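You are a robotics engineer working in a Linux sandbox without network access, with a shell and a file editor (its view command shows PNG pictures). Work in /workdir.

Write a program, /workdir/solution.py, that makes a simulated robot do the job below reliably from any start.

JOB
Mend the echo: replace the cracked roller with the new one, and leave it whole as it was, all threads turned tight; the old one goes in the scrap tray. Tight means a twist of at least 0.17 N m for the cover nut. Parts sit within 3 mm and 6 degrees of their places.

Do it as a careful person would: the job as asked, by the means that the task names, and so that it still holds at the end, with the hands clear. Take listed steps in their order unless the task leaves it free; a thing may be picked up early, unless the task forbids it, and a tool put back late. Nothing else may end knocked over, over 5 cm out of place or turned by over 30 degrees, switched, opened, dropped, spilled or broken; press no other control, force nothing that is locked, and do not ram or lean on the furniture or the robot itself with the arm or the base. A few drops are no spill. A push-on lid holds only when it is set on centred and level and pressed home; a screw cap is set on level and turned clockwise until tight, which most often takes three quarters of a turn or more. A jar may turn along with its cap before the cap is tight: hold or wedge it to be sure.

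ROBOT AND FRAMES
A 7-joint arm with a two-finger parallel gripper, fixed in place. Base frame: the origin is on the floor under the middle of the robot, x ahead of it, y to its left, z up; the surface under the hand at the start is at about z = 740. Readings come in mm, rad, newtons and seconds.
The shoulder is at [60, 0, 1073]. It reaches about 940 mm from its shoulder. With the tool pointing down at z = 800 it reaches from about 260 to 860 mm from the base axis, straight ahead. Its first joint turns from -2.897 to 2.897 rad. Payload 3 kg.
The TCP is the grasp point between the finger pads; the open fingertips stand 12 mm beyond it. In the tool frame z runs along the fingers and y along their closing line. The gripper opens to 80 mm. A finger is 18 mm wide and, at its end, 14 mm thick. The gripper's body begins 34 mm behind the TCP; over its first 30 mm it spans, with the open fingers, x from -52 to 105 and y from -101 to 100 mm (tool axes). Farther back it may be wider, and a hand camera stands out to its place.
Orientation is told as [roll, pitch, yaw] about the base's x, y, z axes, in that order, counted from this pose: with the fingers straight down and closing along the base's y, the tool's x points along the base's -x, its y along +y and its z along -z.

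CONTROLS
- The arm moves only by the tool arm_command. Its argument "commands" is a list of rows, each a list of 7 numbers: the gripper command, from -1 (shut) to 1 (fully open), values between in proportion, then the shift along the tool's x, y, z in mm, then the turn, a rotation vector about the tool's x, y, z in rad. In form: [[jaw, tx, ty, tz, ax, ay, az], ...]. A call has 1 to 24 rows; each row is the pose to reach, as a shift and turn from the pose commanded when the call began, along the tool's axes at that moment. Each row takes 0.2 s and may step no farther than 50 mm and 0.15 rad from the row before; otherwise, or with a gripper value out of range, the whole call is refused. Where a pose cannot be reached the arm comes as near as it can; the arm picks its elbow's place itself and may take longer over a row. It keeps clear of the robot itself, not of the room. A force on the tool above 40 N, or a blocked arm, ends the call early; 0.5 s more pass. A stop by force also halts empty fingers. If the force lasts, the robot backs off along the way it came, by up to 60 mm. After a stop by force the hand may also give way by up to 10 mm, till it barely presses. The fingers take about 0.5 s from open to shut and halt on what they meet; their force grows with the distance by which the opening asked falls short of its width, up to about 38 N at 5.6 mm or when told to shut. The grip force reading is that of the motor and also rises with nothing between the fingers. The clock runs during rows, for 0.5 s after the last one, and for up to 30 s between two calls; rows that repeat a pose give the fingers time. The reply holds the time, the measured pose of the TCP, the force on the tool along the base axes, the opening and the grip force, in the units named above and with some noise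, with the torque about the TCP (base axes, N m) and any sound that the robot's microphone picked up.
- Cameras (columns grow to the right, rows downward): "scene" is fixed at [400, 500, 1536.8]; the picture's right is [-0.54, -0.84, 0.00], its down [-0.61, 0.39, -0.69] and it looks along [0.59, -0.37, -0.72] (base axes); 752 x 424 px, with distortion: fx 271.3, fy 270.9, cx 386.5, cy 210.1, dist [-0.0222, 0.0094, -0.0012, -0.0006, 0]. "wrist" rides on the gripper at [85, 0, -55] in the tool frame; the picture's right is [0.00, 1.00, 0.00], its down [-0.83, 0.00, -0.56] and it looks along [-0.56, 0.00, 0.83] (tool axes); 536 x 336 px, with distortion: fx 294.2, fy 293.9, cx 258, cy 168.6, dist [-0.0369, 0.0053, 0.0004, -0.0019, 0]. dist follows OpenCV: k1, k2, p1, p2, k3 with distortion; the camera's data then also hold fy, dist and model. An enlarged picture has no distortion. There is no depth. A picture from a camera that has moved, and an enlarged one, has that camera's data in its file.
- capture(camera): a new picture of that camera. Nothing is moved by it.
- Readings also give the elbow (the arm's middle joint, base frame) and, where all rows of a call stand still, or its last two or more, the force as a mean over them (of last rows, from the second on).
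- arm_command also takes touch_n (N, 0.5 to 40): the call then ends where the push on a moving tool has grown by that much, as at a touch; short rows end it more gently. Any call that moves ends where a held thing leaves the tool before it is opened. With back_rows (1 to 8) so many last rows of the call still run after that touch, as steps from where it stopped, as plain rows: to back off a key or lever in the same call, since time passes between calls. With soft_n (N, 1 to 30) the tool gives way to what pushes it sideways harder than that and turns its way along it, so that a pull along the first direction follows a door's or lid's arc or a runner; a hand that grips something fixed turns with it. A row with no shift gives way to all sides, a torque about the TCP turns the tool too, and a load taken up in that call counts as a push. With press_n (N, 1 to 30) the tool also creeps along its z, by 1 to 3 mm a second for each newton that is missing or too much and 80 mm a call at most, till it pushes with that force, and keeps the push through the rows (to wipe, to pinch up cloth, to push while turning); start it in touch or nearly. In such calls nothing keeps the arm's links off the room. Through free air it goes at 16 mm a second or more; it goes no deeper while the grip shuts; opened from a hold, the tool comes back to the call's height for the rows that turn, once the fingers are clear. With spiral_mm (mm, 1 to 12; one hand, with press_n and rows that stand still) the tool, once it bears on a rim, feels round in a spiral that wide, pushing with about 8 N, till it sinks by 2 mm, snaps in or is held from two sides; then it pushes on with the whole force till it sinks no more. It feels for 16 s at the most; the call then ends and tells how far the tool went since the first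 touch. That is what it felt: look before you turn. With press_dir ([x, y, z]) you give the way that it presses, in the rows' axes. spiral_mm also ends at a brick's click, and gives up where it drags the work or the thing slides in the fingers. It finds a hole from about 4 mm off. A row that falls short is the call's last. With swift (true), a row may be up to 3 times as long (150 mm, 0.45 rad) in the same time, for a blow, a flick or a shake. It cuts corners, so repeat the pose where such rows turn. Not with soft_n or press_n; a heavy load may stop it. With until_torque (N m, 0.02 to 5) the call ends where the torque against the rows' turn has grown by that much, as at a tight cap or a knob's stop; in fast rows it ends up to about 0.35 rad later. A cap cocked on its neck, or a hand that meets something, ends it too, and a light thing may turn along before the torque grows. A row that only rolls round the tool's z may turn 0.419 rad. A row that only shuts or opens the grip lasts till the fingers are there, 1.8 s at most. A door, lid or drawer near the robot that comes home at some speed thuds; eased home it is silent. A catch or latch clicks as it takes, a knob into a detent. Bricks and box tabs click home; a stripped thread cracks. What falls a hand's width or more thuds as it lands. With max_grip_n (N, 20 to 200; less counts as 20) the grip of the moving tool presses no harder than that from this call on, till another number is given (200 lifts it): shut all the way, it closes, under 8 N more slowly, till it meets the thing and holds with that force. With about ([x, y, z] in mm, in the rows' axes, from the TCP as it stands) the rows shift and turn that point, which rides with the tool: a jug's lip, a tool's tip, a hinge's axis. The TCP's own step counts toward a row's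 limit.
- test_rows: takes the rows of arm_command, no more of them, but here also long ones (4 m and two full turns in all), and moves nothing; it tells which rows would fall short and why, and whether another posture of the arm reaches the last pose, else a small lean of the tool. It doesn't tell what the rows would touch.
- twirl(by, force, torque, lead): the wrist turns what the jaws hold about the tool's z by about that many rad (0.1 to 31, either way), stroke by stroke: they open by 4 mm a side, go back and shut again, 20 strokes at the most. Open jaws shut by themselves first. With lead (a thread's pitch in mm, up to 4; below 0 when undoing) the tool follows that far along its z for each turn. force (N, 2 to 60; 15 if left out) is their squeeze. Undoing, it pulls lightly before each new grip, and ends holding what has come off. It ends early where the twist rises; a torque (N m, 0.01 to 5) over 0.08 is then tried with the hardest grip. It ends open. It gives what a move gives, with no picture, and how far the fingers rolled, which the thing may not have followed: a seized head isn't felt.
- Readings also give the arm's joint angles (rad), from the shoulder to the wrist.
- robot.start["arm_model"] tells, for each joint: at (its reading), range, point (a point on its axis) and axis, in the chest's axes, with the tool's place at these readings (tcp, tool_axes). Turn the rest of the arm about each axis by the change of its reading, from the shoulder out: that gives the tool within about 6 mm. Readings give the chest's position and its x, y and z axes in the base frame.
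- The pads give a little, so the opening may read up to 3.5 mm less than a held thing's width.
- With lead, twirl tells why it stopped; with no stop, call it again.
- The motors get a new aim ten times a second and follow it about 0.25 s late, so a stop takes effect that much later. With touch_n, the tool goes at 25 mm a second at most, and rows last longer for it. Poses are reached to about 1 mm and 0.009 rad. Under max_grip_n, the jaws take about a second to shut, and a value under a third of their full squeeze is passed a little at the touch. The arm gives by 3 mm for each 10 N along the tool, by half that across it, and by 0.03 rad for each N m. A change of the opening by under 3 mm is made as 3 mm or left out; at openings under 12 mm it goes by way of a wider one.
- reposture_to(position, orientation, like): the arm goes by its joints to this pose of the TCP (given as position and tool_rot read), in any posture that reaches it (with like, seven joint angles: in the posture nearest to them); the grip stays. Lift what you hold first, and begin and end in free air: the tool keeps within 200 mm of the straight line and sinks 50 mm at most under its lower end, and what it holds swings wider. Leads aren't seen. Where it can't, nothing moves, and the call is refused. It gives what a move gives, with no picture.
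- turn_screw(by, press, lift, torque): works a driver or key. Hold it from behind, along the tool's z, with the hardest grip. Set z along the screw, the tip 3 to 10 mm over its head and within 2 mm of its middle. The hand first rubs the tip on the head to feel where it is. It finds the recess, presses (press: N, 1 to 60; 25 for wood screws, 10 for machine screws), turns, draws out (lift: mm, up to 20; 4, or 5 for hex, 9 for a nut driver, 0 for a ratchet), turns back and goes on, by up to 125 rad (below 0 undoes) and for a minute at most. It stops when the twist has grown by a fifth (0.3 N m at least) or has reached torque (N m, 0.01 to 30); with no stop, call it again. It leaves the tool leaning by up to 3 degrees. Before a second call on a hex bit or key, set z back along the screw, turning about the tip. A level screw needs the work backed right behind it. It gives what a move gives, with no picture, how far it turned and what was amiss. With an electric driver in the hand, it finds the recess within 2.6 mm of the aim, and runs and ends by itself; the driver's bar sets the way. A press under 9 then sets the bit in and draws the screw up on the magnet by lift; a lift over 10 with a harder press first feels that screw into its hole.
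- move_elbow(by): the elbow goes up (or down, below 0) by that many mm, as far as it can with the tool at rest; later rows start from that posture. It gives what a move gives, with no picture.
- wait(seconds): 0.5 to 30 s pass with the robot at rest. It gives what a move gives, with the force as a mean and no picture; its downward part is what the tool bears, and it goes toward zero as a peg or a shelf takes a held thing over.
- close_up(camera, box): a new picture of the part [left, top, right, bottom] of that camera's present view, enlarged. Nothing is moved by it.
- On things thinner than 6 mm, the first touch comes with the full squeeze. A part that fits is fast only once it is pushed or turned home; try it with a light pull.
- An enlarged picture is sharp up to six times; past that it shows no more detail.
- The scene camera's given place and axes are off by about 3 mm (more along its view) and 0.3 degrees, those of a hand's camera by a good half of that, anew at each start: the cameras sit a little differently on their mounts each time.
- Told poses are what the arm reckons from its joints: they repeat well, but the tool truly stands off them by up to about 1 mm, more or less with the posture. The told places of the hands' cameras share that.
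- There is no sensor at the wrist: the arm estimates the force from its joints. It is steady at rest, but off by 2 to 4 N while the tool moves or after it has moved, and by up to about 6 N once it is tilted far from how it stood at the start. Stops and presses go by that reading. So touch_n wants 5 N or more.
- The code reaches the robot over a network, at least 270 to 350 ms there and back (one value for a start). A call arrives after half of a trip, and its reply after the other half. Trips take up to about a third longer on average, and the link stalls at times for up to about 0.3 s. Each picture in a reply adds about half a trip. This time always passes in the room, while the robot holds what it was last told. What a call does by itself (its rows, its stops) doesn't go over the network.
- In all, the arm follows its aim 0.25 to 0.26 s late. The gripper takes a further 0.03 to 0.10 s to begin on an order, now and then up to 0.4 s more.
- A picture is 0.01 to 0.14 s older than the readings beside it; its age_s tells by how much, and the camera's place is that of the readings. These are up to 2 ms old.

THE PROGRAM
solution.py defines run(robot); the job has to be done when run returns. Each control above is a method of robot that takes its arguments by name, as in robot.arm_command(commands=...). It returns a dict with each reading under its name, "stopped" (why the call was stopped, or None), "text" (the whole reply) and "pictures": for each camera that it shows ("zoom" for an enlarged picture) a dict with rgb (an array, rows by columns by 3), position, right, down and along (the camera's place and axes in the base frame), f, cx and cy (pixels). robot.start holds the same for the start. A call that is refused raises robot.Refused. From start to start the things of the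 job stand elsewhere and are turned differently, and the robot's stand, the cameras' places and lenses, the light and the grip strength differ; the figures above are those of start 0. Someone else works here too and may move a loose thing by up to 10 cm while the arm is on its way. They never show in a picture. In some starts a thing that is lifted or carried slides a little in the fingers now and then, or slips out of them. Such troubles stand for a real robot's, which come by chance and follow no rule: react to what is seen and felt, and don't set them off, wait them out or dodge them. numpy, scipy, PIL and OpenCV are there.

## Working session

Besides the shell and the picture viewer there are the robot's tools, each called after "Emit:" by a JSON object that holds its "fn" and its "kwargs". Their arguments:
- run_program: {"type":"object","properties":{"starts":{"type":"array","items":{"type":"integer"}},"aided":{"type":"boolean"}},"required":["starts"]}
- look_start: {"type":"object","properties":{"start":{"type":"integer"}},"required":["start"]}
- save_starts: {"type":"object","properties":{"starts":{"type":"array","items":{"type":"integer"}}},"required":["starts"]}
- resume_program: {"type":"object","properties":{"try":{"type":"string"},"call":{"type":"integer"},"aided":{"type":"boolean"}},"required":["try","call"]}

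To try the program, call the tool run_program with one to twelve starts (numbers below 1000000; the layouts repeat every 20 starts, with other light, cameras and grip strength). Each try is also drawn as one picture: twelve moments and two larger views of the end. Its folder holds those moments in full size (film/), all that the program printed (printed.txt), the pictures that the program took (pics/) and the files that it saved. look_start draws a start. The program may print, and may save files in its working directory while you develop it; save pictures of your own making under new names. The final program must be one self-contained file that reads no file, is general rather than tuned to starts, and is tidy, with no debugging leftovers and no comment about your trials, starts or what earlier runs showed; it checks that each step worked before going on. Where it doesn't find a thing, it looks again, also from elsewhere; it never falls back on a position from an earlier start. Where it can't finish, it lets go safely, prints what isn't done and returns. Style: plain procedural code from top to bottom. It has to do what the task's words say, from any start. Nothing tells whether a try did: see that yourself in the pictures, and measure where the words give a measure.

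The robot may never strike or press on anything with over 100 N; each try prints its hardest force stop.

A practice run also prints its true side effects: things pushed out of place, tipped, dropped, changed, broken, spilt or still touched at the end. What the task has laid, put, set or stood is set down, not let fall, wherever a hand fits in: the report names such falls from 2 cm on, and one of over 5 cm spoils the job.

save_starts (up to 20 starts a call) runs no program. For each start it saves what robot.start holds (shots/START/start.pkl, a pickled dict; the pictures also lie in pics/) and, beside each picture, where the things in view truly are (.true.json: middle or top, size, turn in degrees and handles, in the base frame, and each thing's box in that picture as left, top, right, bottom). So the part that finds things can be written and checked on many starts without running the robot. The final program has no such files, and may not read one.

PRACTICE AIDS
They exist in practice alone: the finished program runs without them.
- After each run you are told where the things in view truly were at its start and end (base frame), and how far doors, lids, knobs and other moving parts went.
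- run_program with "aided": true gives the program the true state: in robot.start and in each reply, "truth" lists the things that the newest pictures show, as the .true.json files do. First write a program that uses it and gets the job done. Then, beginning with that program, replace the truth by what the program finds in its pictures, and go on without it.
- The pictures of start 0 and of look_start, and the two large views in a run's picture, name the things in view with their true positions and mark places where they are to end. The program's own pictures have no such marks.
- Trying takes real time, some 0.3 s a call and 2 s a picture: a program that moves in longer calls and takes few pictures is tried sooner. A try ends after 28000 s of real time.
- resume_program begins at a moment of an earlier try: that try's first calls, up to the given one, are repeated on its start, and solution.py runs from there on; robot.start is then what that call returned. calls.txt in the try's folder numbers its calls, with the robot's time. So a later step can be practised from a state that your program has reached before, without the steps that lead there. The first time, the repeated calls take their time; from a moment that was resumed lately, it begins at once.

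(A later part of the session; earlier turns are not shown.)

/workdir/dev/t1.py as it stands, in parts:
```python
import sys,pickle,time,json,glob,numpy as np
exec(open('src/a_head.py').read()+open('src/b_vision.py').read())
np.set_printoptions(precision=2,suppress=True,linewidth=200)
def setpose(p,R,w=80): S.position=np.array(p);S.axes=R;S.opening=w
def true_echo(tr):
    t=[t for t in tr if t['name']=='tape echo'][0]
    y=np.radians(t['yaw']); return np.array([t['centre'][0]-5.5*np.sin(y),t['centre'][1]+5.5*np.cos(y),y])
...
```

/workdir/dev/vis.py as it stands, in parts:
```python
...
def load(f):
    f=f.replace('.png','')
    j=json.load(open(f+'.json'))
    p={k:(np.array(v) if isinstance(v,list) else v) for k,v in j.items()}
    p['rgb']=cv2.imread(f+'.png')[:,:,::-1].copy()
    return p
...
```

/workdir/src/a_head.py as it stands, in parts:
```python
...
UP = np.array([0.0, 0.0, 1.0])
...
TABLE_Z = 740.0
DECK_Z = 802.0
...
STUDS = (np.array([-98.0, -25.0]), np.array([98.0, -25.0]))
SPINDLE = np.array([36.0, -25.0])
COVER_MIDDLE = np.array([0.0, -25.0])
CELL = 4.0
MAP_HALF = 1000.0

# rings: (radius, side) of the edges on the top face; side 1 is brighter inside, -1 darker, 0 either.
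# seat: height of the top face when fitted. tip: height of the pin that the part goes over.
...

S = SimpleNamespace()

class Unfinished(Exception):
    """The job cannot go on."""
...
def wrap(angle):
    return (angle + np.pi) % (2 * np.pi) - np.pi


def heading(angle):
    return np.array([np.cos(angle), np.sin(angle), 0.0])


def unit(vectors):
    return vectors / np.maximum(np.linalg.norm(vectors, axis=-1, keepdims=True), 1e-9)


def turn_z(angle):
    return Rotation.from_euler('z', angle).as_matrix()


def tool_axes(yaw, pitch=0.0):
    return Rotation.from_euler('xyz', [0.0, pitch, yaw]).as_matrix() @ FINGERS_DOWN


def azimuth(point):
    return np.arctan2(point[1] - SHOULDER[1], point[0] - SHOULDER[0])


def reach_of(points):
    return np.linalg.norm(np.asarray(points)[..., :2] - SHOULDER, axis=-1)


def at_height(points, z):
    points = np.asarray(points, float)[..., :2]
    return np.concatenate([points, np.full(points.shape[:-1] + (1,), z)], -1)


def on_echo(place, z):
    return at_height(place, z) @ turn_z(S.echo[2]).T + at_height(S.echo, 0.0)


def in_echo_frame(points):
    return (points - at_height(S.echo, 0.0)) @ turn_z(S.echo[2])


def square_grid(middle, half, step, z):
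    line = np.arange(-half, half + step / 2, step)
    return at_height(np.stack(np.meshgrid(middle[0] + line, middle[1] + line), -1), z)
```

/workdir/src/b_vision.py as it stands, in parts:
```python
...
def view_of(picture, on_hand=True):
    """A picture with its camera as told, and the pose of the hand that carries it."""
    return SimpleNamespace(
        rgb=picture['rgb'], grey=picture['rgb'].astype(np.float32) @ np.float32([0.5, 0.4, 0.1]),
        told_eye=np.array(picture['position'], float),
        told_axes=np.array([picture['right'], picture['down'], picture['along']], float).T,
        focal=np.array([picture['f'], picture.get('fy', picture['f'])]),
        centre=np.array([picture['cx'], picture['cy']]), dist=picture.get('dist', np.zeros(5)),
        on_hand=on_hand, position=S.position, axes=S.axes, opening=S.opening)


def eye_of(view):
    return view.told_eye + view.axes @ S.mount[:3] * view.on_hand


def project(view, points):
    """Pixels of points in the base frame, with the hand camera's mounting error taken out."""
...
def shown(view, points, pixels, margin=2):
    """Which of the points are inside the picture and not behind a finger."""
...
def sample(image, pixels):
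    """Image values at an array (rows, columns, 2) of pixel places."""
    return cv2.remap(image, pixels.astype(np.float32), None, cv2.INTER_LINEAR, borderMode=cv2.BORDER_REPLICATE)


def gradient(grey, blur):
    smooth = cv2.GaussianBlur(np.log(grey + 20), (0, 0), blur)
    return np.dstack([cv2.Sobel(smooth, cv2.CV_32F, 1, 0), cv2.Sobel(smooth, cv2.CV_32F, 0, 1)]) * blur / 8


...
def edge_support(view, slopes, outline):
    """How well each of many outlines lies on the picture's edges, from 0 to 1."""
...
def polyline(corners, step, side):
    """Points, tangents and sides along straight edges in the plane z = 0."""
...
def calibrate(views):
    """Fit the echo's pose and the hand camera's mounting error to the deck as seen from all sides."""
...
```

```bash
cd /workdir; sed -i "s/centre=np.array(\[picture\['cx'\], picture\['cy'\]\]), dist/centre=np.array([picture['cx'], picture['cy']]) - 0.5, dist/" src/b_vision.py
python3 - <<'E'
s=open('src/a_head.py').read()
a=s.index('# rings:'); b=s.index('S = Simple')
s=s[:a]+'''# rings: (radius, depth under the top, side) of round edges; side 1 is brighter inside, -1 darker, 0 either.
# width: the opening read when it is held. seat: its top when fitted. tip: the top of the pin it goes over.
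NUT = SimpleNamespace(name='cover nut', radius=11.7, height=15.0, rings=((11.6, 0, 0), (2.7, 0, -1)),
                      width=23.0, seat=851.0, tip=847.0)
CAP = SimpleNamespace(name='roller cap', radius=9.0, height=12.0, rings=((8.0, 0, 0), (9.0, 1, 0)),
                      width=17.0, seat=831.0, tip=827.0)
ROLLER = SimpleNamespace(name='roller', radius=15.5, height=14.0, rings=((15.5, 0, 0), (8.0, 0, 1), (4.0, 0, -1)),
                         width=30.4, seat=818.0, tip=827.0)
COVER = SimpleNamespace(name='head cover', radius=25.0, height=20.0, width=49.5, seat=836.0, tip=850.0)

'''+s[b:]
open('src/a_head.py','w').write(s)
E
cat > src/c_parts.py <<'E'
# ---------------------------------------------------------------- the table and the loose things

def echo_distance(points):
    """Level distance from the echo's body, knobs included; below 0 over it."""
    outside = abs(in_echo_frame(points)[..., :2] - (0, -5.5)) - (120, 85.5)
    return np.linalg.norm(np.maximum(outside, 0), axis=-1) + np.minimum(outside.max(-1), 0)


def behind_echo(view, points):
    eye = eye_of(view)
    crossings = [points + (eye - points) * (z - points[..., 2:]) / (eye[2] - points[..., 2:])
                 for z in (TABLE_Z + 25, DECK_Z)]
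    return (echo_distance(points) < 0) | (echo_distance(crossings[0]) < 0) | (echo_distance(crossings[1]) < 0)


def colours_at(view, points):
    """Log colours at a grid of points on the table, and where the view shows them."""
    pixels = project(view, points)
    colours = np.log(sample(cv2.GaussianBlur(view.rgb.astype(np.float32), (0, 0), 1.2), pixels) + 5)
    return colours, shown(view, points, pixels, 4) & ~behind_echo(view, points)


def distance_map(mask):
    return cv2.distanceTransform(np.uint8(mask), cv2.DIST_L2, 5) * CELL


def map_value(values, points):
    cells = np.clip(np.round((np.asarray(points)[..., :2] + MAP_HALF) / CELL).astype(int), 0, len(values) - 1)
    return values[cells[..., 1], cells[..., 0]]


def map_table(views):
    """Map the bare table by its colour: the room round each spot, and the way to anything tall."""
    grid = square_grid((0, 0), MAP_HALF, CELL, TABLE_Z)
    gap = echo_distance(grid)
    layers = [colours_at(view, grid) for view in views]
    near = np.concatenate([(colours[..., 0] - colours[..., 2])[seen & (gap > 25) & (gap < 130)]
                           for colours, seen in layers])
    counts, bounds = np.histogram(near, np.arange(-0.5, 0.7, 0.01))
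    tint = bounds[np.argmax(gaussian_filter1d(counts.astype(float), 2))] + 0.005
    bare, light = np.zeros(gap.shape, bool), np.zeros(gap.shape, bool)
    for colours, seen in layers:
        rough = np.linalg.norm(np.gradient(colours[..., 1]), axis=0) > 0.06
        plain = seen & ~rough & (abs(colours[..., 0] - colours[..., 2] - tint) < 0.07)
        if plain.sum() > 200:
            bare |= plain
            light |= seen & (colours[..., 0] > np.median(colours[..., 0][plain])) & ~is_red(colours)
    bare = cv2.morphologyEx(np.uint8(bare), cv2.MORPH_OPEN, np.ones((5, 5), np.uint8))
    _, labels, stats, _ = cv2.connectedComponentsWithStats(bare, connectivity=4)
    bare = np.isin(labels, [k for k in np.unique(labels[gap < 60]) if k and stats[k, cv2.CC_STAT_AREA] > 400])
    if not bare.any():
        raise Unfinished('no bare table was found')
    hull = cv2.convexHull(np.argwhere(bare)[:, ::-1].astype(np.int32))
    tall = cv2.morphologyEx(np.uint8(light & ~bare & (gap > 25)), cv2.MORPH_OPEN, np.ones((7, 7), np.uint8))
    S.room = distance_map(bare)
    S.on_table = distance_map(cv2.fillConvexPoly(np.zeros(gap.shape, np.uint8), hull, 1) == 0) < 25
    S.headroom = distance_map(tall == 0) - distance_map(tall)


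def is_red(colours):
    red, green, blue = np.moveaxis(colours, -1, 0)
    return (red - green > 0.42) & (red - green > 1.25 * (green - blue))


def find_tray(view):
    """The red tray's middle and yaw, and whether the view shows all of it; None if it shows none."""
    grid = square_grid(eye_of(view), 600, 3.0, TABLE_Z + 13)
    colours, seen = colours_at(view, grid)
    red = np.uint8(is_red(colours) & seen & map_value(S.on_table, grid))
    red = cv2.morphologyEx(red, cv2.MORPH_CLOSE, np.ones((5, 5), np.uint8))
    best = None
    for contour in cv2.findContours(red, cv2.RETR_EXTERNAL, cv2.CHAIN_APPROX_NONE)[0]:
        middle, sides, angle = cv2.minAreaRect(np.float32(grid[contour[:, 0, 1], contour[:, 0, 0], :2]))
        area = 9 * cv2.contourArea(contour)
        if area > 2500 and max(sides) < 130 and (best is None or area > best.area):
            best = SimpleNamespace(middle=np.array(middle), yaw=np.radians(angle), area=area,
                                   whole=min(sides) > 80 and area > 0.85 * sides[0] * sides[1])
    return best


def round_outline(part, tops, axes, eye):
    """The edges of round parts as seen from eye; tops are the middles of the faces that axes point out of."""
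    tops, axes = tops[..., None, :], np.asarray(axes)[..., None, :]
    sight = eye - tops
    flat = sight - (sight * axes).sum(-1, keepdims=True) * axes
    toward = unit(flat)
    aside = np.cross(axes, toward)
    rows = [(radius, depth, angle, side, 0) for radius, depth, side in part.rings
            for angle in np.arange(24) * np.pi / 12]
    rows += [(part.radius, part.height, angle, 0, 1) for angle in np.linspace(-1.1, 1.1, 11)]
    rows += [(part.radius, depth, angle, 0, 2) for angle in (-1.45, 1.45)
             for depth in np.linspace(0.2, 0.8, 4) * part.height]
    radius, depth, angle, sides, kind = (column[:, None] for column in np.array(rows).T)
    points = tops - depth * axes + radius * (np.cos(angle) * toward + np.sin(angle) * aside)
    tangents = np.where(kind == 2, axes, np.cos(angle) * aside - np.sin(angle) * toward)
    wall = np.clip((np.linalg.norm(flat, axis=-1) - part.radius) / np.linalg.norm(sight, axis=-1) / 0.3, 0, 1)
    return points, tangents, sides[:, 0], np.where(kind[:, 0] == 0, 1.0, wall)


def cover_edges():
    half = [polyline(np.array(corners, float), 3.0, side) for corners, side in (
        ([(80, 13), (80, 25), (73, 25), (73, -25), (80, -25), (80, -13)], -1),
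        ([(82, -12), (110, -12), (110, 12), (82, 12)], -1))]
    half.append(polyline(np.array([(70.0, 25.0), (-70.0, 25.0)]), 8.0, 0))
    points, tangents, sides = (np.concatenate(column) for column in zip(*half))
    return np.vstack([points, -points]), np.vstack([tangents, -tangents]), np.tile(sides, 2)


COVER_EDGES = cover_edges()


def cover_outline(tops, axes, eye):
    """The edges of covers whose top's middle is at tops and whose own axes are the columns of axes."""
    points, tangents, sides = COVER_EDGES
    points = tops[..., None, :] + points @ np.swapaxes(axes, -1, -2)
    tangents = np.broadcast_to(tangents @ np.swapaxes(axes, -1, -2), points.shape)
    up = axes[..., None, :, 2]
    facing = ((eye - points) * np.cross(tangents, up)).sum(-1) > 0
    return points - 3.0 * (facing & (sides != 0))[..., None] * up, tangents, sides, np.ones(points.shape[:-1])


def outline_of(part, tops, axes, view):
    if part is COVER:
        return cover_outline(tops, axes, eye_of(view))
    return round_outline(part, tops, axes[..., 2], eye_of(view))


def best_match(view, part, tops, all_axes, step):
    """The score, top and axes of the likeliest of all the given poses, which lie step apart."""
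    tops = tops.reshape(-1, 3)
    tops = tops[shown(view, tops, project(view, tops))]
    if not len(tops):
        return 0.0, None, None
    scale = view.focal[0] / np.median(np.linalg.norm(tops - eye_of(view), axis=-1))
    slopes = gradient(view.grey, max(0.9, 0.45 * step * scale))
    best = 0.0, None, None
    for axes in all_axes:
        for some in np.array_split(tops, len(tops) // 3000 + 1):
            scores = edge_support(view, slopes, outline_of(part, some, axes, view))
            if scores.max() > best[0]:
                best = scores.max(), some[np.argmax(scores)], axes
    return best


E
cat > dev/t3.py <<'E'
exec(open('dev/t1.py').read().split("if __name__")[0]); exec(open('src/c_parts.py').read())
sys.path.insert(0,'dev'); from vis import grid as tile
L=[]
for s in (20,22,23,24,26,27,29,30,32,35,37,39):
    d=pickle.load(open(f'runs/015_start{s}/data.pkl','rb')); e=true_echo(d['start']['truth'])
    S.mount=np.zeros(6); V=[]; T={}
    for l in d['log']:
        setpose(l['p'],l['R']); V.append(view_of(l['pic']))
        for t in l['truth']: T[t['name']]=t
    S.echo=e.copy(); calibrate(V); t0=time.time()
    map_table(V[:4]); t1=time.time()
    tr=[find_tray(v) for v in V[:4]]; t2=time.time()
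    print(s,[None if t is None else ((t.middle-T['scrap tray']['top'][:2]).round(0).tolist(),int(t.area),t.whole) for t in tr])
    g=square_grid(S.echo,500,2.5,TABLE_Z+14).reshape(-1,3); g=g[map_value(S.on_table,g)&(map_value(S.room,g)<1)&(echo_distance(g)>10)]
    R=[best_match(v,ROLLER,g,[np.eye(3)],2.5) for v in V[:4]]; t3=time.time()
    print('    ',[(round(float(r[0]),2),None if r[1] is None else (r[1][:2]-T['new roller']['centre'][:2]).round(0).tolist()) for r in R],len(g),round(t1-t0,1),round(t2-t1,1),round(t3-t2,1))
    G=square_grid((0,0),MAP_HALF,CELL,TABLE_Z)
    im=np.zeros(S.room.shape+(3,),np.uint8); im[S.on_table]=(0,0,90); im[S.room>0]=(90,90,90); im[S.room>35]=(0,160,0); im[S.headroom<0]=(200,120,0); im[echo_distance(G)<0]=(255,255,255)
    im[abs(reach_of(G)-330)<2]=255; im[abs(reach_of(G)-760)<2]=255
    L.append(cv2.resize(im[150:480,220:501][::-1],None,fx=1.5,fy=1.5,interpolation=0))
cv2.imwrite('pics/a.png',tile(L,4)[:,:,::-1])
E
python3 dev/t3.py
```

```text
Traceback (most recent call last):
  File "/workdir/dev/t3.py", line 13, in <module>
    print(s,[None if t is None else ((t.middle-T['scrap tray']['top'][:2]).round(0).tolist(),int(t.area),t.whole) for t in tr])
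                                               ~~~~~~~~~~~~~~~^^^^^^^
KeyError: 'top'
```

View /workdir/pics/a.png

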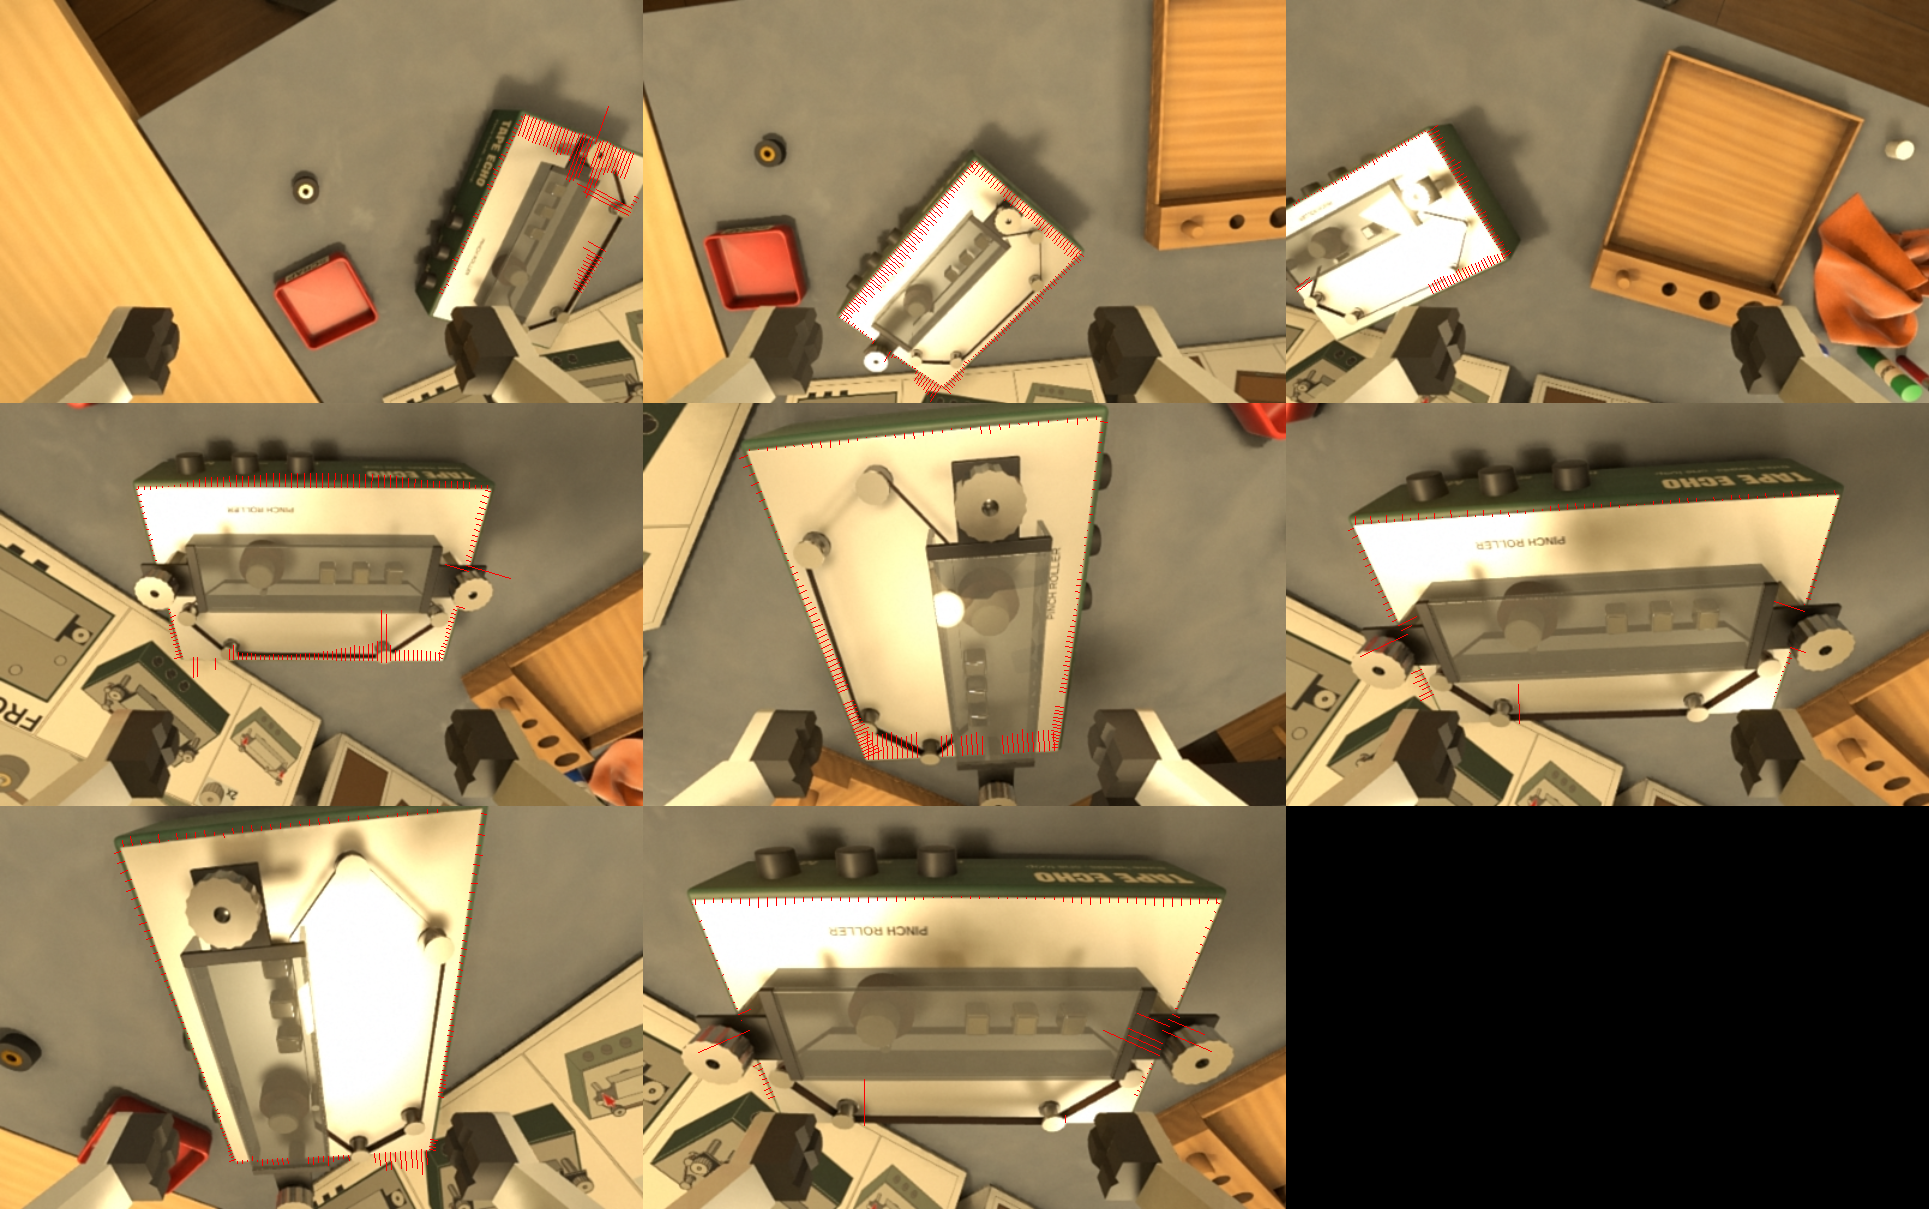

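```bash
cd /workdir; python3 - <<'E'
import pickle
d=pickle.load(open('runs/015_start20/data.pkl','rb'))
print([t for t in d['log'][1]['truth'] if 'tray' in t['name']])
E
sed -i "s/T\['scrap tray'\]\['top'\]/T['scrap tray'].get('top',T['scrap tray'].get('centre'))/" dev/t3.py; python3 dev/t3.py
```

```text
[{'name': 'scrap tray', 'top': [728.0, 113.0, 744.0], 'size': [90.0, 90.0], 'yaw': -87.0}, {'name': 'scrap tray', 'centre': [728.0, 113.0, 753.0], 'size': [100.0, 100.0, 26.0], 'yaw': -87.0, 'tilt': 0, 'foot_top_z': [740.0, 766.0]}]
20 [([4.0, 0.0], 10714, True), ([-8.0, -3.0], 6084, False), None, None]
     [(0.83, [1.0, -0.0]), (0.88, [1.0, -0.0]), (0.48, [-264.0, 572.0]), (0.48, [179.0, 295.0])] 21570 0.5 0.3 1.4
22 [([3.0, 1.0], 9634, False), ([15.0, 36.0], 3955, False), None, ([7.0, -1.0], 11313, True)]
     [(0.77, [-0.0, -1.0]), (0.79, [-0.0, -1.0]), (0.78, [-0.0, -1.0]), (0.5, [250.0, -18.0])] 30344 0.5 0.3 1.7
23 [None, ([4.0, 0.0], 11641, True), ([-37.0, 5.0], 3001, False), None]
     [(0.87, [1.0, 2.0]), (0.84, [1.0, 2.0]), (0.86, [1.0, -0.0]), (0.85, [1.0, 2.0])] 25471 0.5 0.3 1.5
24 [([-17.0, -10.0], 7663, False), ([3.0, 2.0], 10575, False), ([-13.0, 22.0], 4653, False), ([6.0, 4.0], 12730, True)]
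     [(0.33, [25.0, -93.0]), (0.85, [-0.0, 2.0]), (0.86, [-0.0, 2.0]), (0.83, [-0.0, 2.0])] 23175 0.5 0.3 1.2
26 [([3.0, -0.0], 11106, True), ([-2.0, -8.0], 9342, True), None, None]
     [(0.87, [-2.0, -1.0]), (0.81, [-2.0, -1.0]), (0.35, [-397.0, 232.0]), (0.53, [121.0, 287.0])] 21915 0.5 0.3 1.3
27 [([-1.0, -5.0], 8230, False), ([1.0, 3.0], 11056, True), ([2.0, 1.0], 11214, True), ([3.0, 5.0], 12339, True)]
     [(0.32, [133.0, -25.0]), (0.82, [-2.0, 0.0]), (0.83, [1.0, 0.0]), (0.82, [-2.0, 0.0])] 15667 0.5 0.3 1.1
29 [None, ([-1.0, 4.0], 11524, True), ([1.0, 2.0], 10993, True), ([-1.0, 6.0], 7173, False)]
     [(0.83, [-1.0, 2.0]), (0.86, [-1.0, -1.0]), (0.87, [-1.0, -1.0]), (0.87, [-1.0, -1.0])] 25656 0.5 0.3 1.1
30 [([4.0, 1.0], 9490, False), ([9.0, 40.0], 3793, False), None, ([-16.0, 22.0], 5895, False)]
     [(0.87, [-0.0, -0.0]), (0.83, [-0.0, -0.0]), (0.85, [-0.0, -0.0]), (0.8, [-0.0, -0.0])] 31310 0.5 0.3 1.6
32 [([3.0, -1.0], 10944, True), None, None, ([6.0, 1.0], 11016, True)]
     [(0.85, [1.0, 1.0]), (0.84, [1.0, -2.0]), (0.86, [1.0, -2.0]), (0.51, [338.0, -49.0])] 23503 0.4 0.3 1.2
35 [([2.0, -1.0], 10755, True), ([1.0, -2.0], 11475, True), None, None]
     [(0.87, [1.0, 0.0]), (0.9, [1.0, 0.0]), (0.48, [-217.0, 568.0]), (0.49, [-97.0, 375.0])] 24169 0.5 0.3 1.5
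37 [([2.0, 4.0], 10656, True), ([5.0, 4.0], 6205, False), None, ([-35.0, 4.0], 4014, False)]
     [(0.3, [390.0, 26.0]), (0.89, [0.0, 1.0]), (0.85, [0.0, 1.0]), (0.79, [0.0, 1.0])] 21185 0.5 0.3 1.2
39 [([1.0, 3.0], 10989, True), ([2.0, -1.0], 10836, True), ([2.0, -1.0], 11754, True), None]
     [(0.84, [1.0, 0.0]), (0.85, [-2.0, 0.0]), (0.81, [-2.0, 0.0]), (0.53, [416.0, -55.0])] 28558 0.5 0.3 1.3
```

View /workdir/pics/a.png

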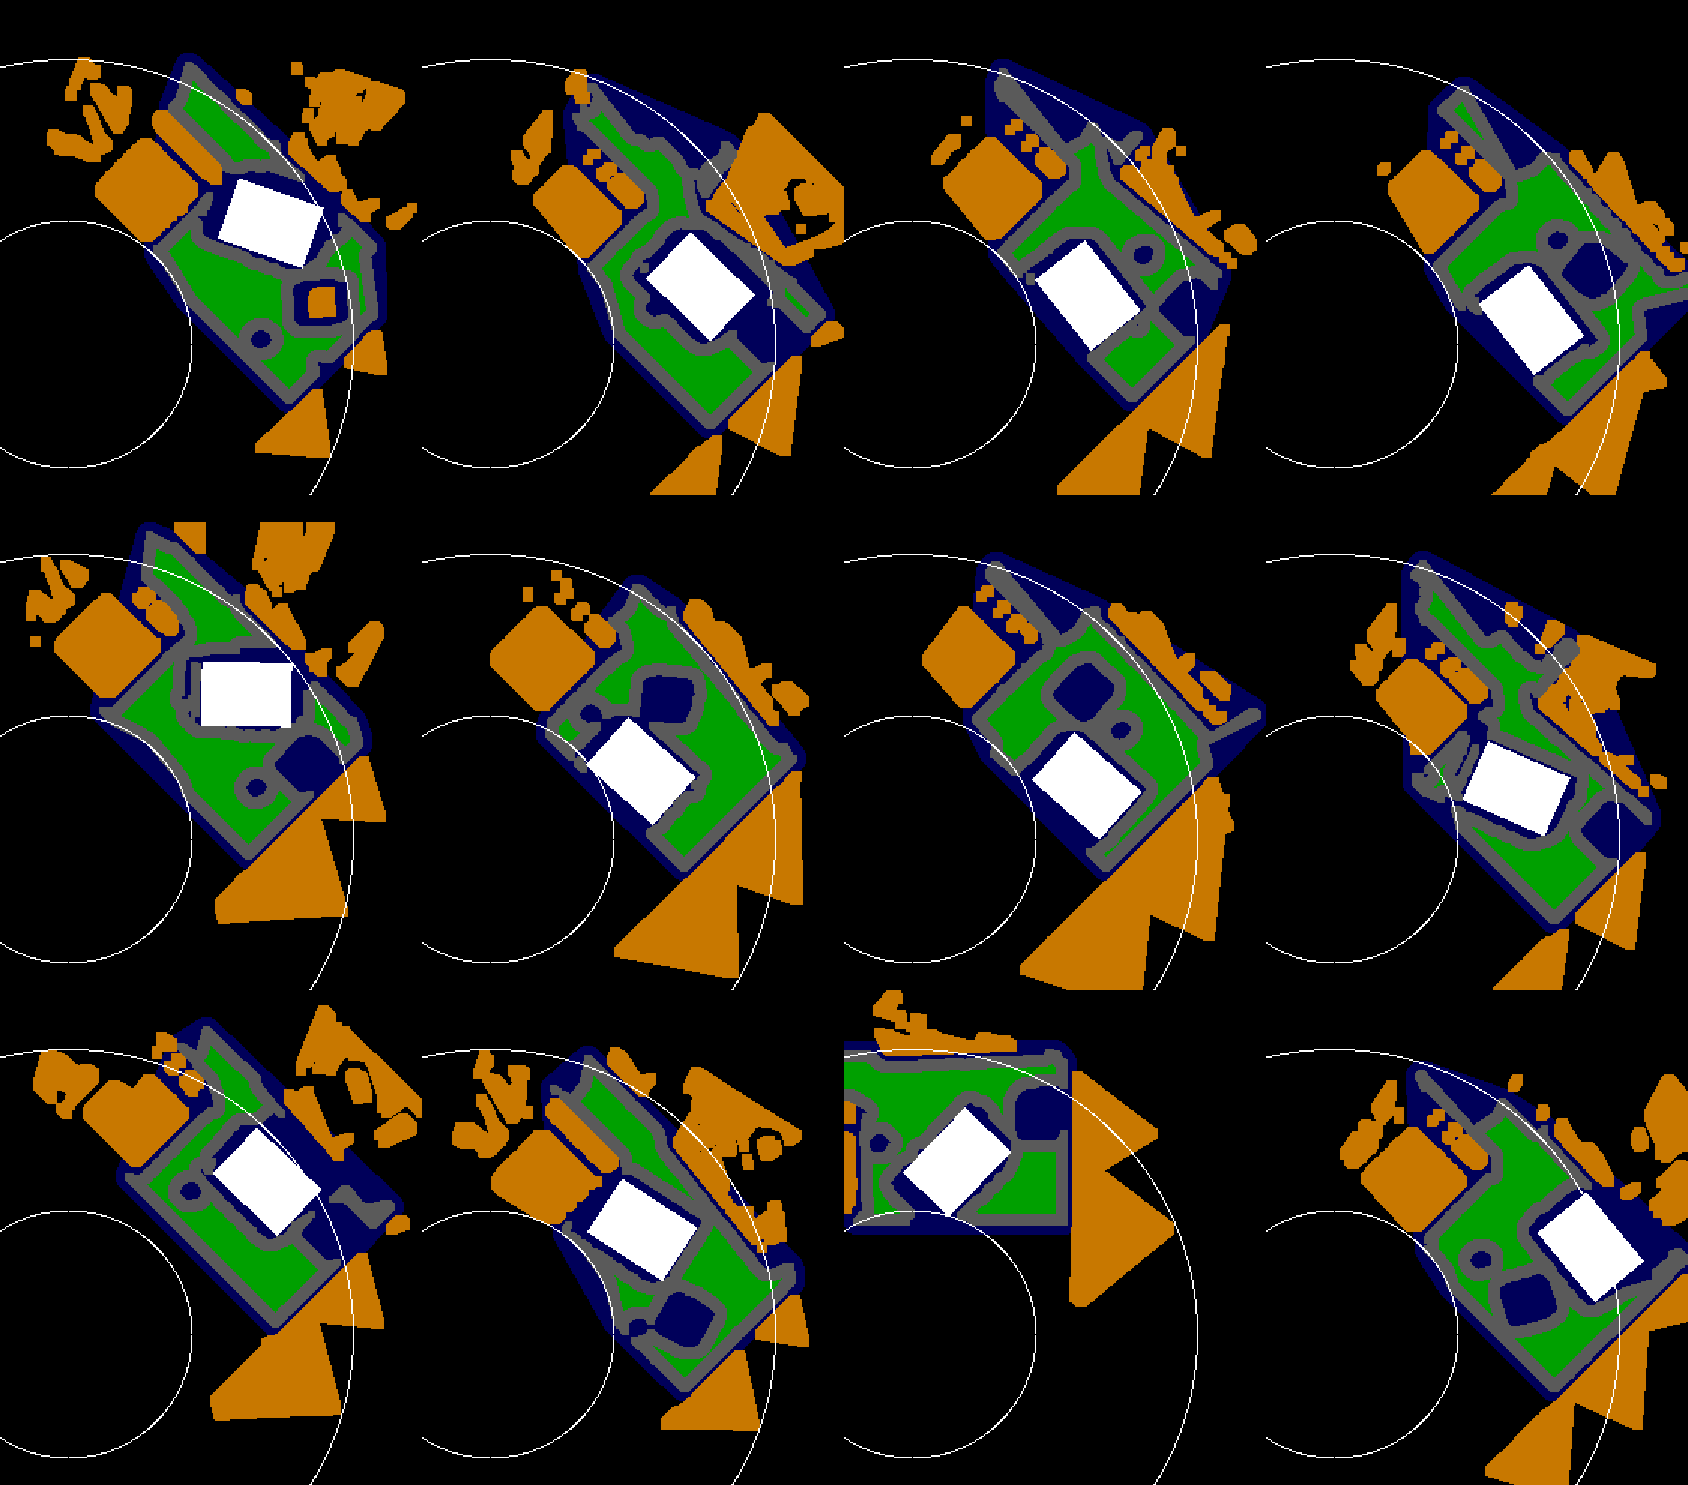

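```bash
cd /workdir; python3 - <<'E'
s=open('src/c_parts.py').read()
a=s.index('def map_table'); b=s.index('def is_red')
s=s[:a]+'''def map_table(views):
    """Map the table by its colour: the bare room round each spot, and where the hand may meet clutter."""
    grid = square_grid((0, 0), MAP_HALF, CELL, TABLE_Z)
    gap = echo_distance(grid)
    layers = [colours_at(view, grid) for view in views]
    near = np.concatenate([(colours[..., 0] - colours[..., 2])[seen & (gap > 25) & (gap < 130)]
                           for colours, seen in layers])
    counts, bounds = np.histogram(near, np.arange(-0.5, 0.7, 0.01))
    tint = bounds[np.argmax(gaussian_filter1d(counts.astype(float), 2))] + 0.005
    bare = np.zeros(gap.shape, bool)
    clutter = np.float32((reach_of(grid) > 450) & (gap > 30))
    for colours, seen in layers:
        warmth = colours[..., 0] - colours[..., 2] - tint
        plain = seen & (abs(warmth) < 0.07) & (np.linalg.norm(np.gradient(colours[..., 1]), axis=0) < 0.06)
        bare |= plain
        if plain.any():
            light_wood = (colours[..., 0] > np.median(colours[..., 0][plain])) & ~is_red(colours)
            clutter = np.where(seen & (warmth > 0.3), 0.1 * light_wood, clutter)
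    bare = cv2.morphologyEx(np.uint8(bare), cv2.MORPH_OPEN, np.ones((5, 5), np.uint8))
    _, labels, stats, _ = cv2.connectedComponentsWithStats(bare, connectivity=4)
    bare = np.isin(labels, [k for k in np.unique(labels[gap < 60]) if k and stats[k, cv2.CC_STAT_AREA] > 400])
    if not bare.any():
        raise Unfinished('no bare table was found')
    hull = cv2.convexHull(np.argwhere(bare)[:, ::-1].astype(np.int32))
    S.room = distance_map(bare)
    S.on_table = distance_map(cv2.fillConvexPoly(np.zeros(gap.shape, np.uint8), hull, 1) == 0) < 25
    S.clutter = cv2.morphologyEx(np.float32(clutter * ~bare), cv2.MORPH_OPEN, np.ones((9, 9), np.uint8))


'''+s[b:]
s=s.replace("whole=min(sides) > 80 and","whole=min(sides) > 92 and").replace("area > 0.85 * sides","area > 0.8 * sides").replace("max(sides) < 130","max(sides) < 140")
open('src/c_parts.py','w').write(s)
s=open('src/a_head.py').read()
a=s.index('# rings:'); b=s.index('S = Simple')
s=s[:a]+'''# rings: (radius, depth under the top, side) of round edges; side 1 is brighter inside, -1 darker, 0 either.
# width: the opening read when it is held. grip: the TCP's height over its top. squeeze: in newtons.
# seat: the height of its top when fitted. tip: the same when it stands on the tip of its pin.
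NUT = SimpleNamespace(radius=11.7, height=15.0, rings=((11.6, 0, 0), (2.7, 0, -1)),
                      width=23.0, grip=0.0, squeeze=200, seat=851.0, tip=862.5)
CAP = SimpleNamespace(radius=9.0, height=12.0, rings=((8.0, 0, 0), (9.0, 1, 0)),
                      width=17.0, grip=2.0, squeeze=30, seat=831.0, tip=839.0)
ROLLER = SimpleNamespace(radius=15.5, height=14.0, rings=((15.5, 0, 0), (8.0, 0, 1), (4.0, 0, -1)),
                         width=30.4, grip=0.6, squeeze=25, seat=818.0, tip=841.0)
COVER = SimpleNamespace(radius=25.0, height=20.0, width=49.5, grip=-4.5, squeeze=25, seat=836.0, tip=850.0)

'''+s[b:]
s=s.replace("CELL = 4.0\n","TRAVEL_Z = 878.0\nCELL = 4.0\n")
open('src/a_head.py','w').write(s)
E
cat > src/d_plan.py <<'E'
# ---------------------------------------------------------------- room for the hand

HAND_BODY = np.array([(x, y, -34.0) for x in np.linspace(-52, 105, 14) for y in np.linspace(-101, 101, 9)])


def new_item(name, part, top=None, yaw=0.0):
    return SimpleNamespace(name=name, part=part, top=top, axes=turn_z(yaw), spot=None)


def yaw_of(axes):
    return np.arctan2(axes[1, 0], axes[0, 0])


def wrist_turn(yaw, point):
    """A tool yaw counted from the arm's direction, within the last joint's range."""
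    return wrap(yaw - azimuth(np.asarray(point).T) - 0.785) + 0.785


def item_distance(points, part, top, axes):
    """Level distance from a part that lies at top."""
    offset = (points - top) * [1, 1, 0]
    if part is not COVER:
        return np.linalg.norm(offset, axis=-1) - part.radius
    return np.linalg.norm(np.maximum(abs(offset @ axes)[..., :2] - (110, 25), 0), axis=-1)


def loose_distance(points, but):
    """Level distance from the tray and from the other parts on the table, and from the spots kept for them."""
    outside = abs((points - at_height(S.tray.middle, 0.0)) @ turn_z(S.tray.yaw))[..., :2] - 50
    distance = np.linalg.norm(np.maximum(outside, 0), axis=-1)
    for item in S.items:
        if item is not but and item.top[2] < DECK_Z:
            distance = np.minimum(distance, item_distance(points, item.part, item.top, item.axes))
        elif item is not but and item.spot is not None:
            distance = np.minimum(distance, item_distance(points, item.part, item.spot[0], turn_z(item.spot[1])))
    return distance


def echo_clearance(points):
    gap, z = echo_distance(points), points[..., 2]
    return np.minimum(np.maximum(gap, z - DECK_Z), np.maximum(gap + 10, z - NUT.seat))


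def hand_cost(tcps, yaw, pitch=0.0):
    """How bad it is to have the hand's body at each of these places; 100 or more means a collision."""
    body = tcps[:, None] + HAND_BODY @ tool_axes(yaw, pitch).T
    clearance = np.minimum(echo_clearance(body).min(-1), body[..., 2].min(-1) - TABLE_Z)
    turn = wrist_turn(yaw, tcps)
    return (100 * (clearance < 3) + np.maximum(0, 18 - clearance) + 60 * map_value(S.clutter, body).mean(-1)
            + 100 * (abs(turn - 0.785) > 2.45) + 1.5 * abs(turn - 0.4) + 60 * abs(pitch))


def finger_points(tcps, yaw, opening):
    tips = np.array([(x, side * (opening / 2 + y), 0.0) for x in (-9, 9) for y in (2, 9, 18) for side in (-1, 1)])
    return tcps[:, None] + tips @ tool_axes(yaw).T


def choose_spot(item):
    """A bare spot on the table where the part can be set down and taken again: its top there and the tool's yaw."""
    part = item.part
    tops = square_grid(S.echo, 480, 12.0, TABLE_Z + part.height).reshape(-1, 3)
    tops = tops[(map_value(S.room, tops) > part.radius + 8) & (reach_of(tops) > 320) & (reach_of(tops) < 770)]
    best = np.inf, None, None
    for yaw in np.arange(0, 2 * np.pi, np.pi / 12):
        spine = tops[:, None] + np.linspace(-90, 90, 10)[:, None] * heading(yaw) * (part is COVER)
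        fingers = finger_points(tops, yaw, part.width + 14)
        room = np.minimum(map_value(S.room, spine), loose_distance(spine, item) - 10).min(-1) - part.radius
        finger_room = np.minimum(map_value(S.room, fingers) + 10, loose_distance(fingers, item)).min(-1)
        cost = (hand_cost(tops + part.grip * UP, yaw) + 100 * (room < 2) + 100 * (finger_room < 4)
                + 0.5 * np.maximum(0, 40 - room) + 0.02 * np.linalg.norm(tops - item.top, axis=-1)
                + 0.08 * np.maximum(0, abs(reach_of(tops) - 540) - 150))
        if len(cost) and cost.min() < best[0]:
            best = cost.min(), tops[np.argmin(cost)], yaw
    if best[0] >= 100:
        raise Unfinished(f'there is no room on the table for the {item.name}')
    return best[1:]


def choose_grasp(item):
    """The tool's yaw and lean for taking a part where it lies."""
    tcp = (item.top + item.part.grip * UP)[None]
    yaws = yaw_of(item.axes) + np.arange(0, 2 * np.pi, np.pi if item.part is COVER else np.pi / 36)
    options = []
    for yaw in yaws:
        fingers = finger_points(tcp, yaw, item.part.width + 14)
        room = np.minimum(loose_distance(fingers, item), echo_clearance(fingers - 12 * UP)).min()
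        for pitch in (0.0, 0.2, -0.2, 0.35, -0.35, 0.5, -0.5):
            options.append((hand_cost(tcp, yaw, pitch)[0] + 4 * max(0, 12 - room), yaw, pitch))
    return min(options)[1:]


E
cat > dev/t4.py <<'E'
exec(open('dev/t1.py').read().split("if __name__")[0]); exec(open('src/c_parts.py').read()+open('src/d_plan.py').read())
sys.path.insert(0,'dev'); from vis import grid as tile
L=[]
for s in (20,22,23,24,26,27,29,30,32,35,37,39):
    d=pickle.load(open(f'runs/015_start{s}/data.pkl','rb')); e=true_echo(d['start']['truth'])
    S.mount=np.zeros(6); V=[]; T={}
    for l in d['log']:
        setpose(l['p'],l['R']); V.append(view_of(l['pic']))
        for t in l['truth']: T[t['name']]=t
    S.echo=e.copy(); map_table(V[:4]); t0=time.time()
    S.tray=SimpleNamespace(middle=np.array(T['scrap tray']['centre'][:2]),yaw=np.radians(T['scrap tray']['yaw']))
    new=new_item('new',ROLLER,at_height(T['new roller']['centre'],754))
    its=[new_item('cover',COVER,on_echo(COVER_MIDDLE,836),e[2]),new_item('n0',NUT,on_echo(STUDS[0],851)),new_item('n1',NUT,on_echo(STUDS[1],851)),new_item('cap',CAP,on_echo(SPINDLE,831))]
    S.items=its+[new]
    G=square_grid((0,0),MAP_HALF,CELL,TABLE_Z)
    im=np.zeros(S.room.shape+(3,),np.uint8); im[S.on_table]=(0,0,90); im[S.room>0]=(90,90,90); im[S.clutter>0.05]=(100,60,0); im[S.clutter>0.5]=(160,0,0); im[echo_distance(G)<0]=(255,255,255)
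    def box(top,yaw,col):
        P=top+np.array([(-52,-101,0),(105,-101,0),(105,101,0),(-52,101,0)])@tool_axes(yaw).T
        cv2.polylines(im,[((P[:,:2]+MAP_HALF)/CELL).astype(np.int32)],True,col)
    for it in its:
        try: it.spot=choose_spot(it)
        except Unfinished as x: print(x); continue
        im[item_distance(G,it.part,it.spot[0],turn_z(it.spot[1]))<=0]=(0,255,0); box(*it.spot,(0,160,0) if it.part is COVER else (0,160,160))
    y,p=choose_grasp(new); box(new.top,y,(255,255,0))
    print(s,round(time.time()-t0,1),[None if it.spot is None else (round(hand_cost(it.spot[0][None],it.spot[1])[0]),round(reach_of(it.spot[0])),round(wrist_turn(it.spot[1],it.spot[0]),1)) for it in its],round(echo_distance(new.top)),round(wrist_turn(y,new.top),1),p,round(hand_cost(new.top[None],y,p)[0]))
    L.append(cv2.resize(im[150:480,220:501][::-1],None,fx=1.5,fy=1.5,interpolation=0))
cv2.imwrite('pics/a.png',tile(L,4)[:,:,::-1])
E
python3 dev/t4.py | sed 's/np.float64//g'
```

```text
20 1.5 [(2, 467, (-0.6)), (0, 398, (0.4)), (0, 590, (0.3)), (0, 437, (0.4))] 212 0.4 0.0 0
22 1.4 [(2, 445, (-0.7)), (0, 630, (0.3)), (1, 634, (0.4)), (0, 385, (0.2))] 35 0.5 0.0 132
23 1.2 [(1, 607, (0.6)), (1, 681, (0.3)), (3, 570, (2.2)), (3, 628, (2.4))] 97 3.2 0.0 8
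24 1.2 [(0, 628, (0.4)), (3, 424, (-1.3)), (4, 635, (2.3)), (5, 688, (2.4))] 100 3.1 0.0 4
26 1.6 [(2, 415, (1.7)), (0, 392, (0.3)), (1, 549, (1.1)), (1, 453, (0.5))] 161 0.4 0.0 0
27 1.6 [(3, 690, (1.7)), (0, 582, (0.7)), (3, 538, (2.3)), (0, 656, (0.5))] 80 -1.6 0.0 3
29 1.4 [(1, 471, (0.2)), (0, 691, (0.5)), (0, 695, (0.4)), (0, 730, (0.5))] 86 3.2 0.0 17
30 1.3 [(5, 607, (0.9)), (1, 490, (1.2)), (0, 582, (0.5)), (1, 651, (0.4))] 42 -1.4 -0.35 36
32 1.1 [(2, 474, (1.8)), (0, 469, (0.6)), (1, 598, (1.0)), (0, 545, (0.3))] 73 -0.1 0.0 1
35 1.3 [(2, 654, (1.6)), (0, 649, (0.3)), (1, 386, (0.8)), (0, 498, (0.4))] 136 0.4 0.0 0
37 1.7 [(0, 621, (0.7)), (1, 415, (1.4)), (0, 468, (0.5)), (2, 508, (1.4))] 98 -1.7 0.0 15
39 1.6 [(0, 589, (0.4)), (0, 528, (0.4)), (1, 640, (0.7)), (0, 579, (0.3))] 163 0.4 0.0 0
```

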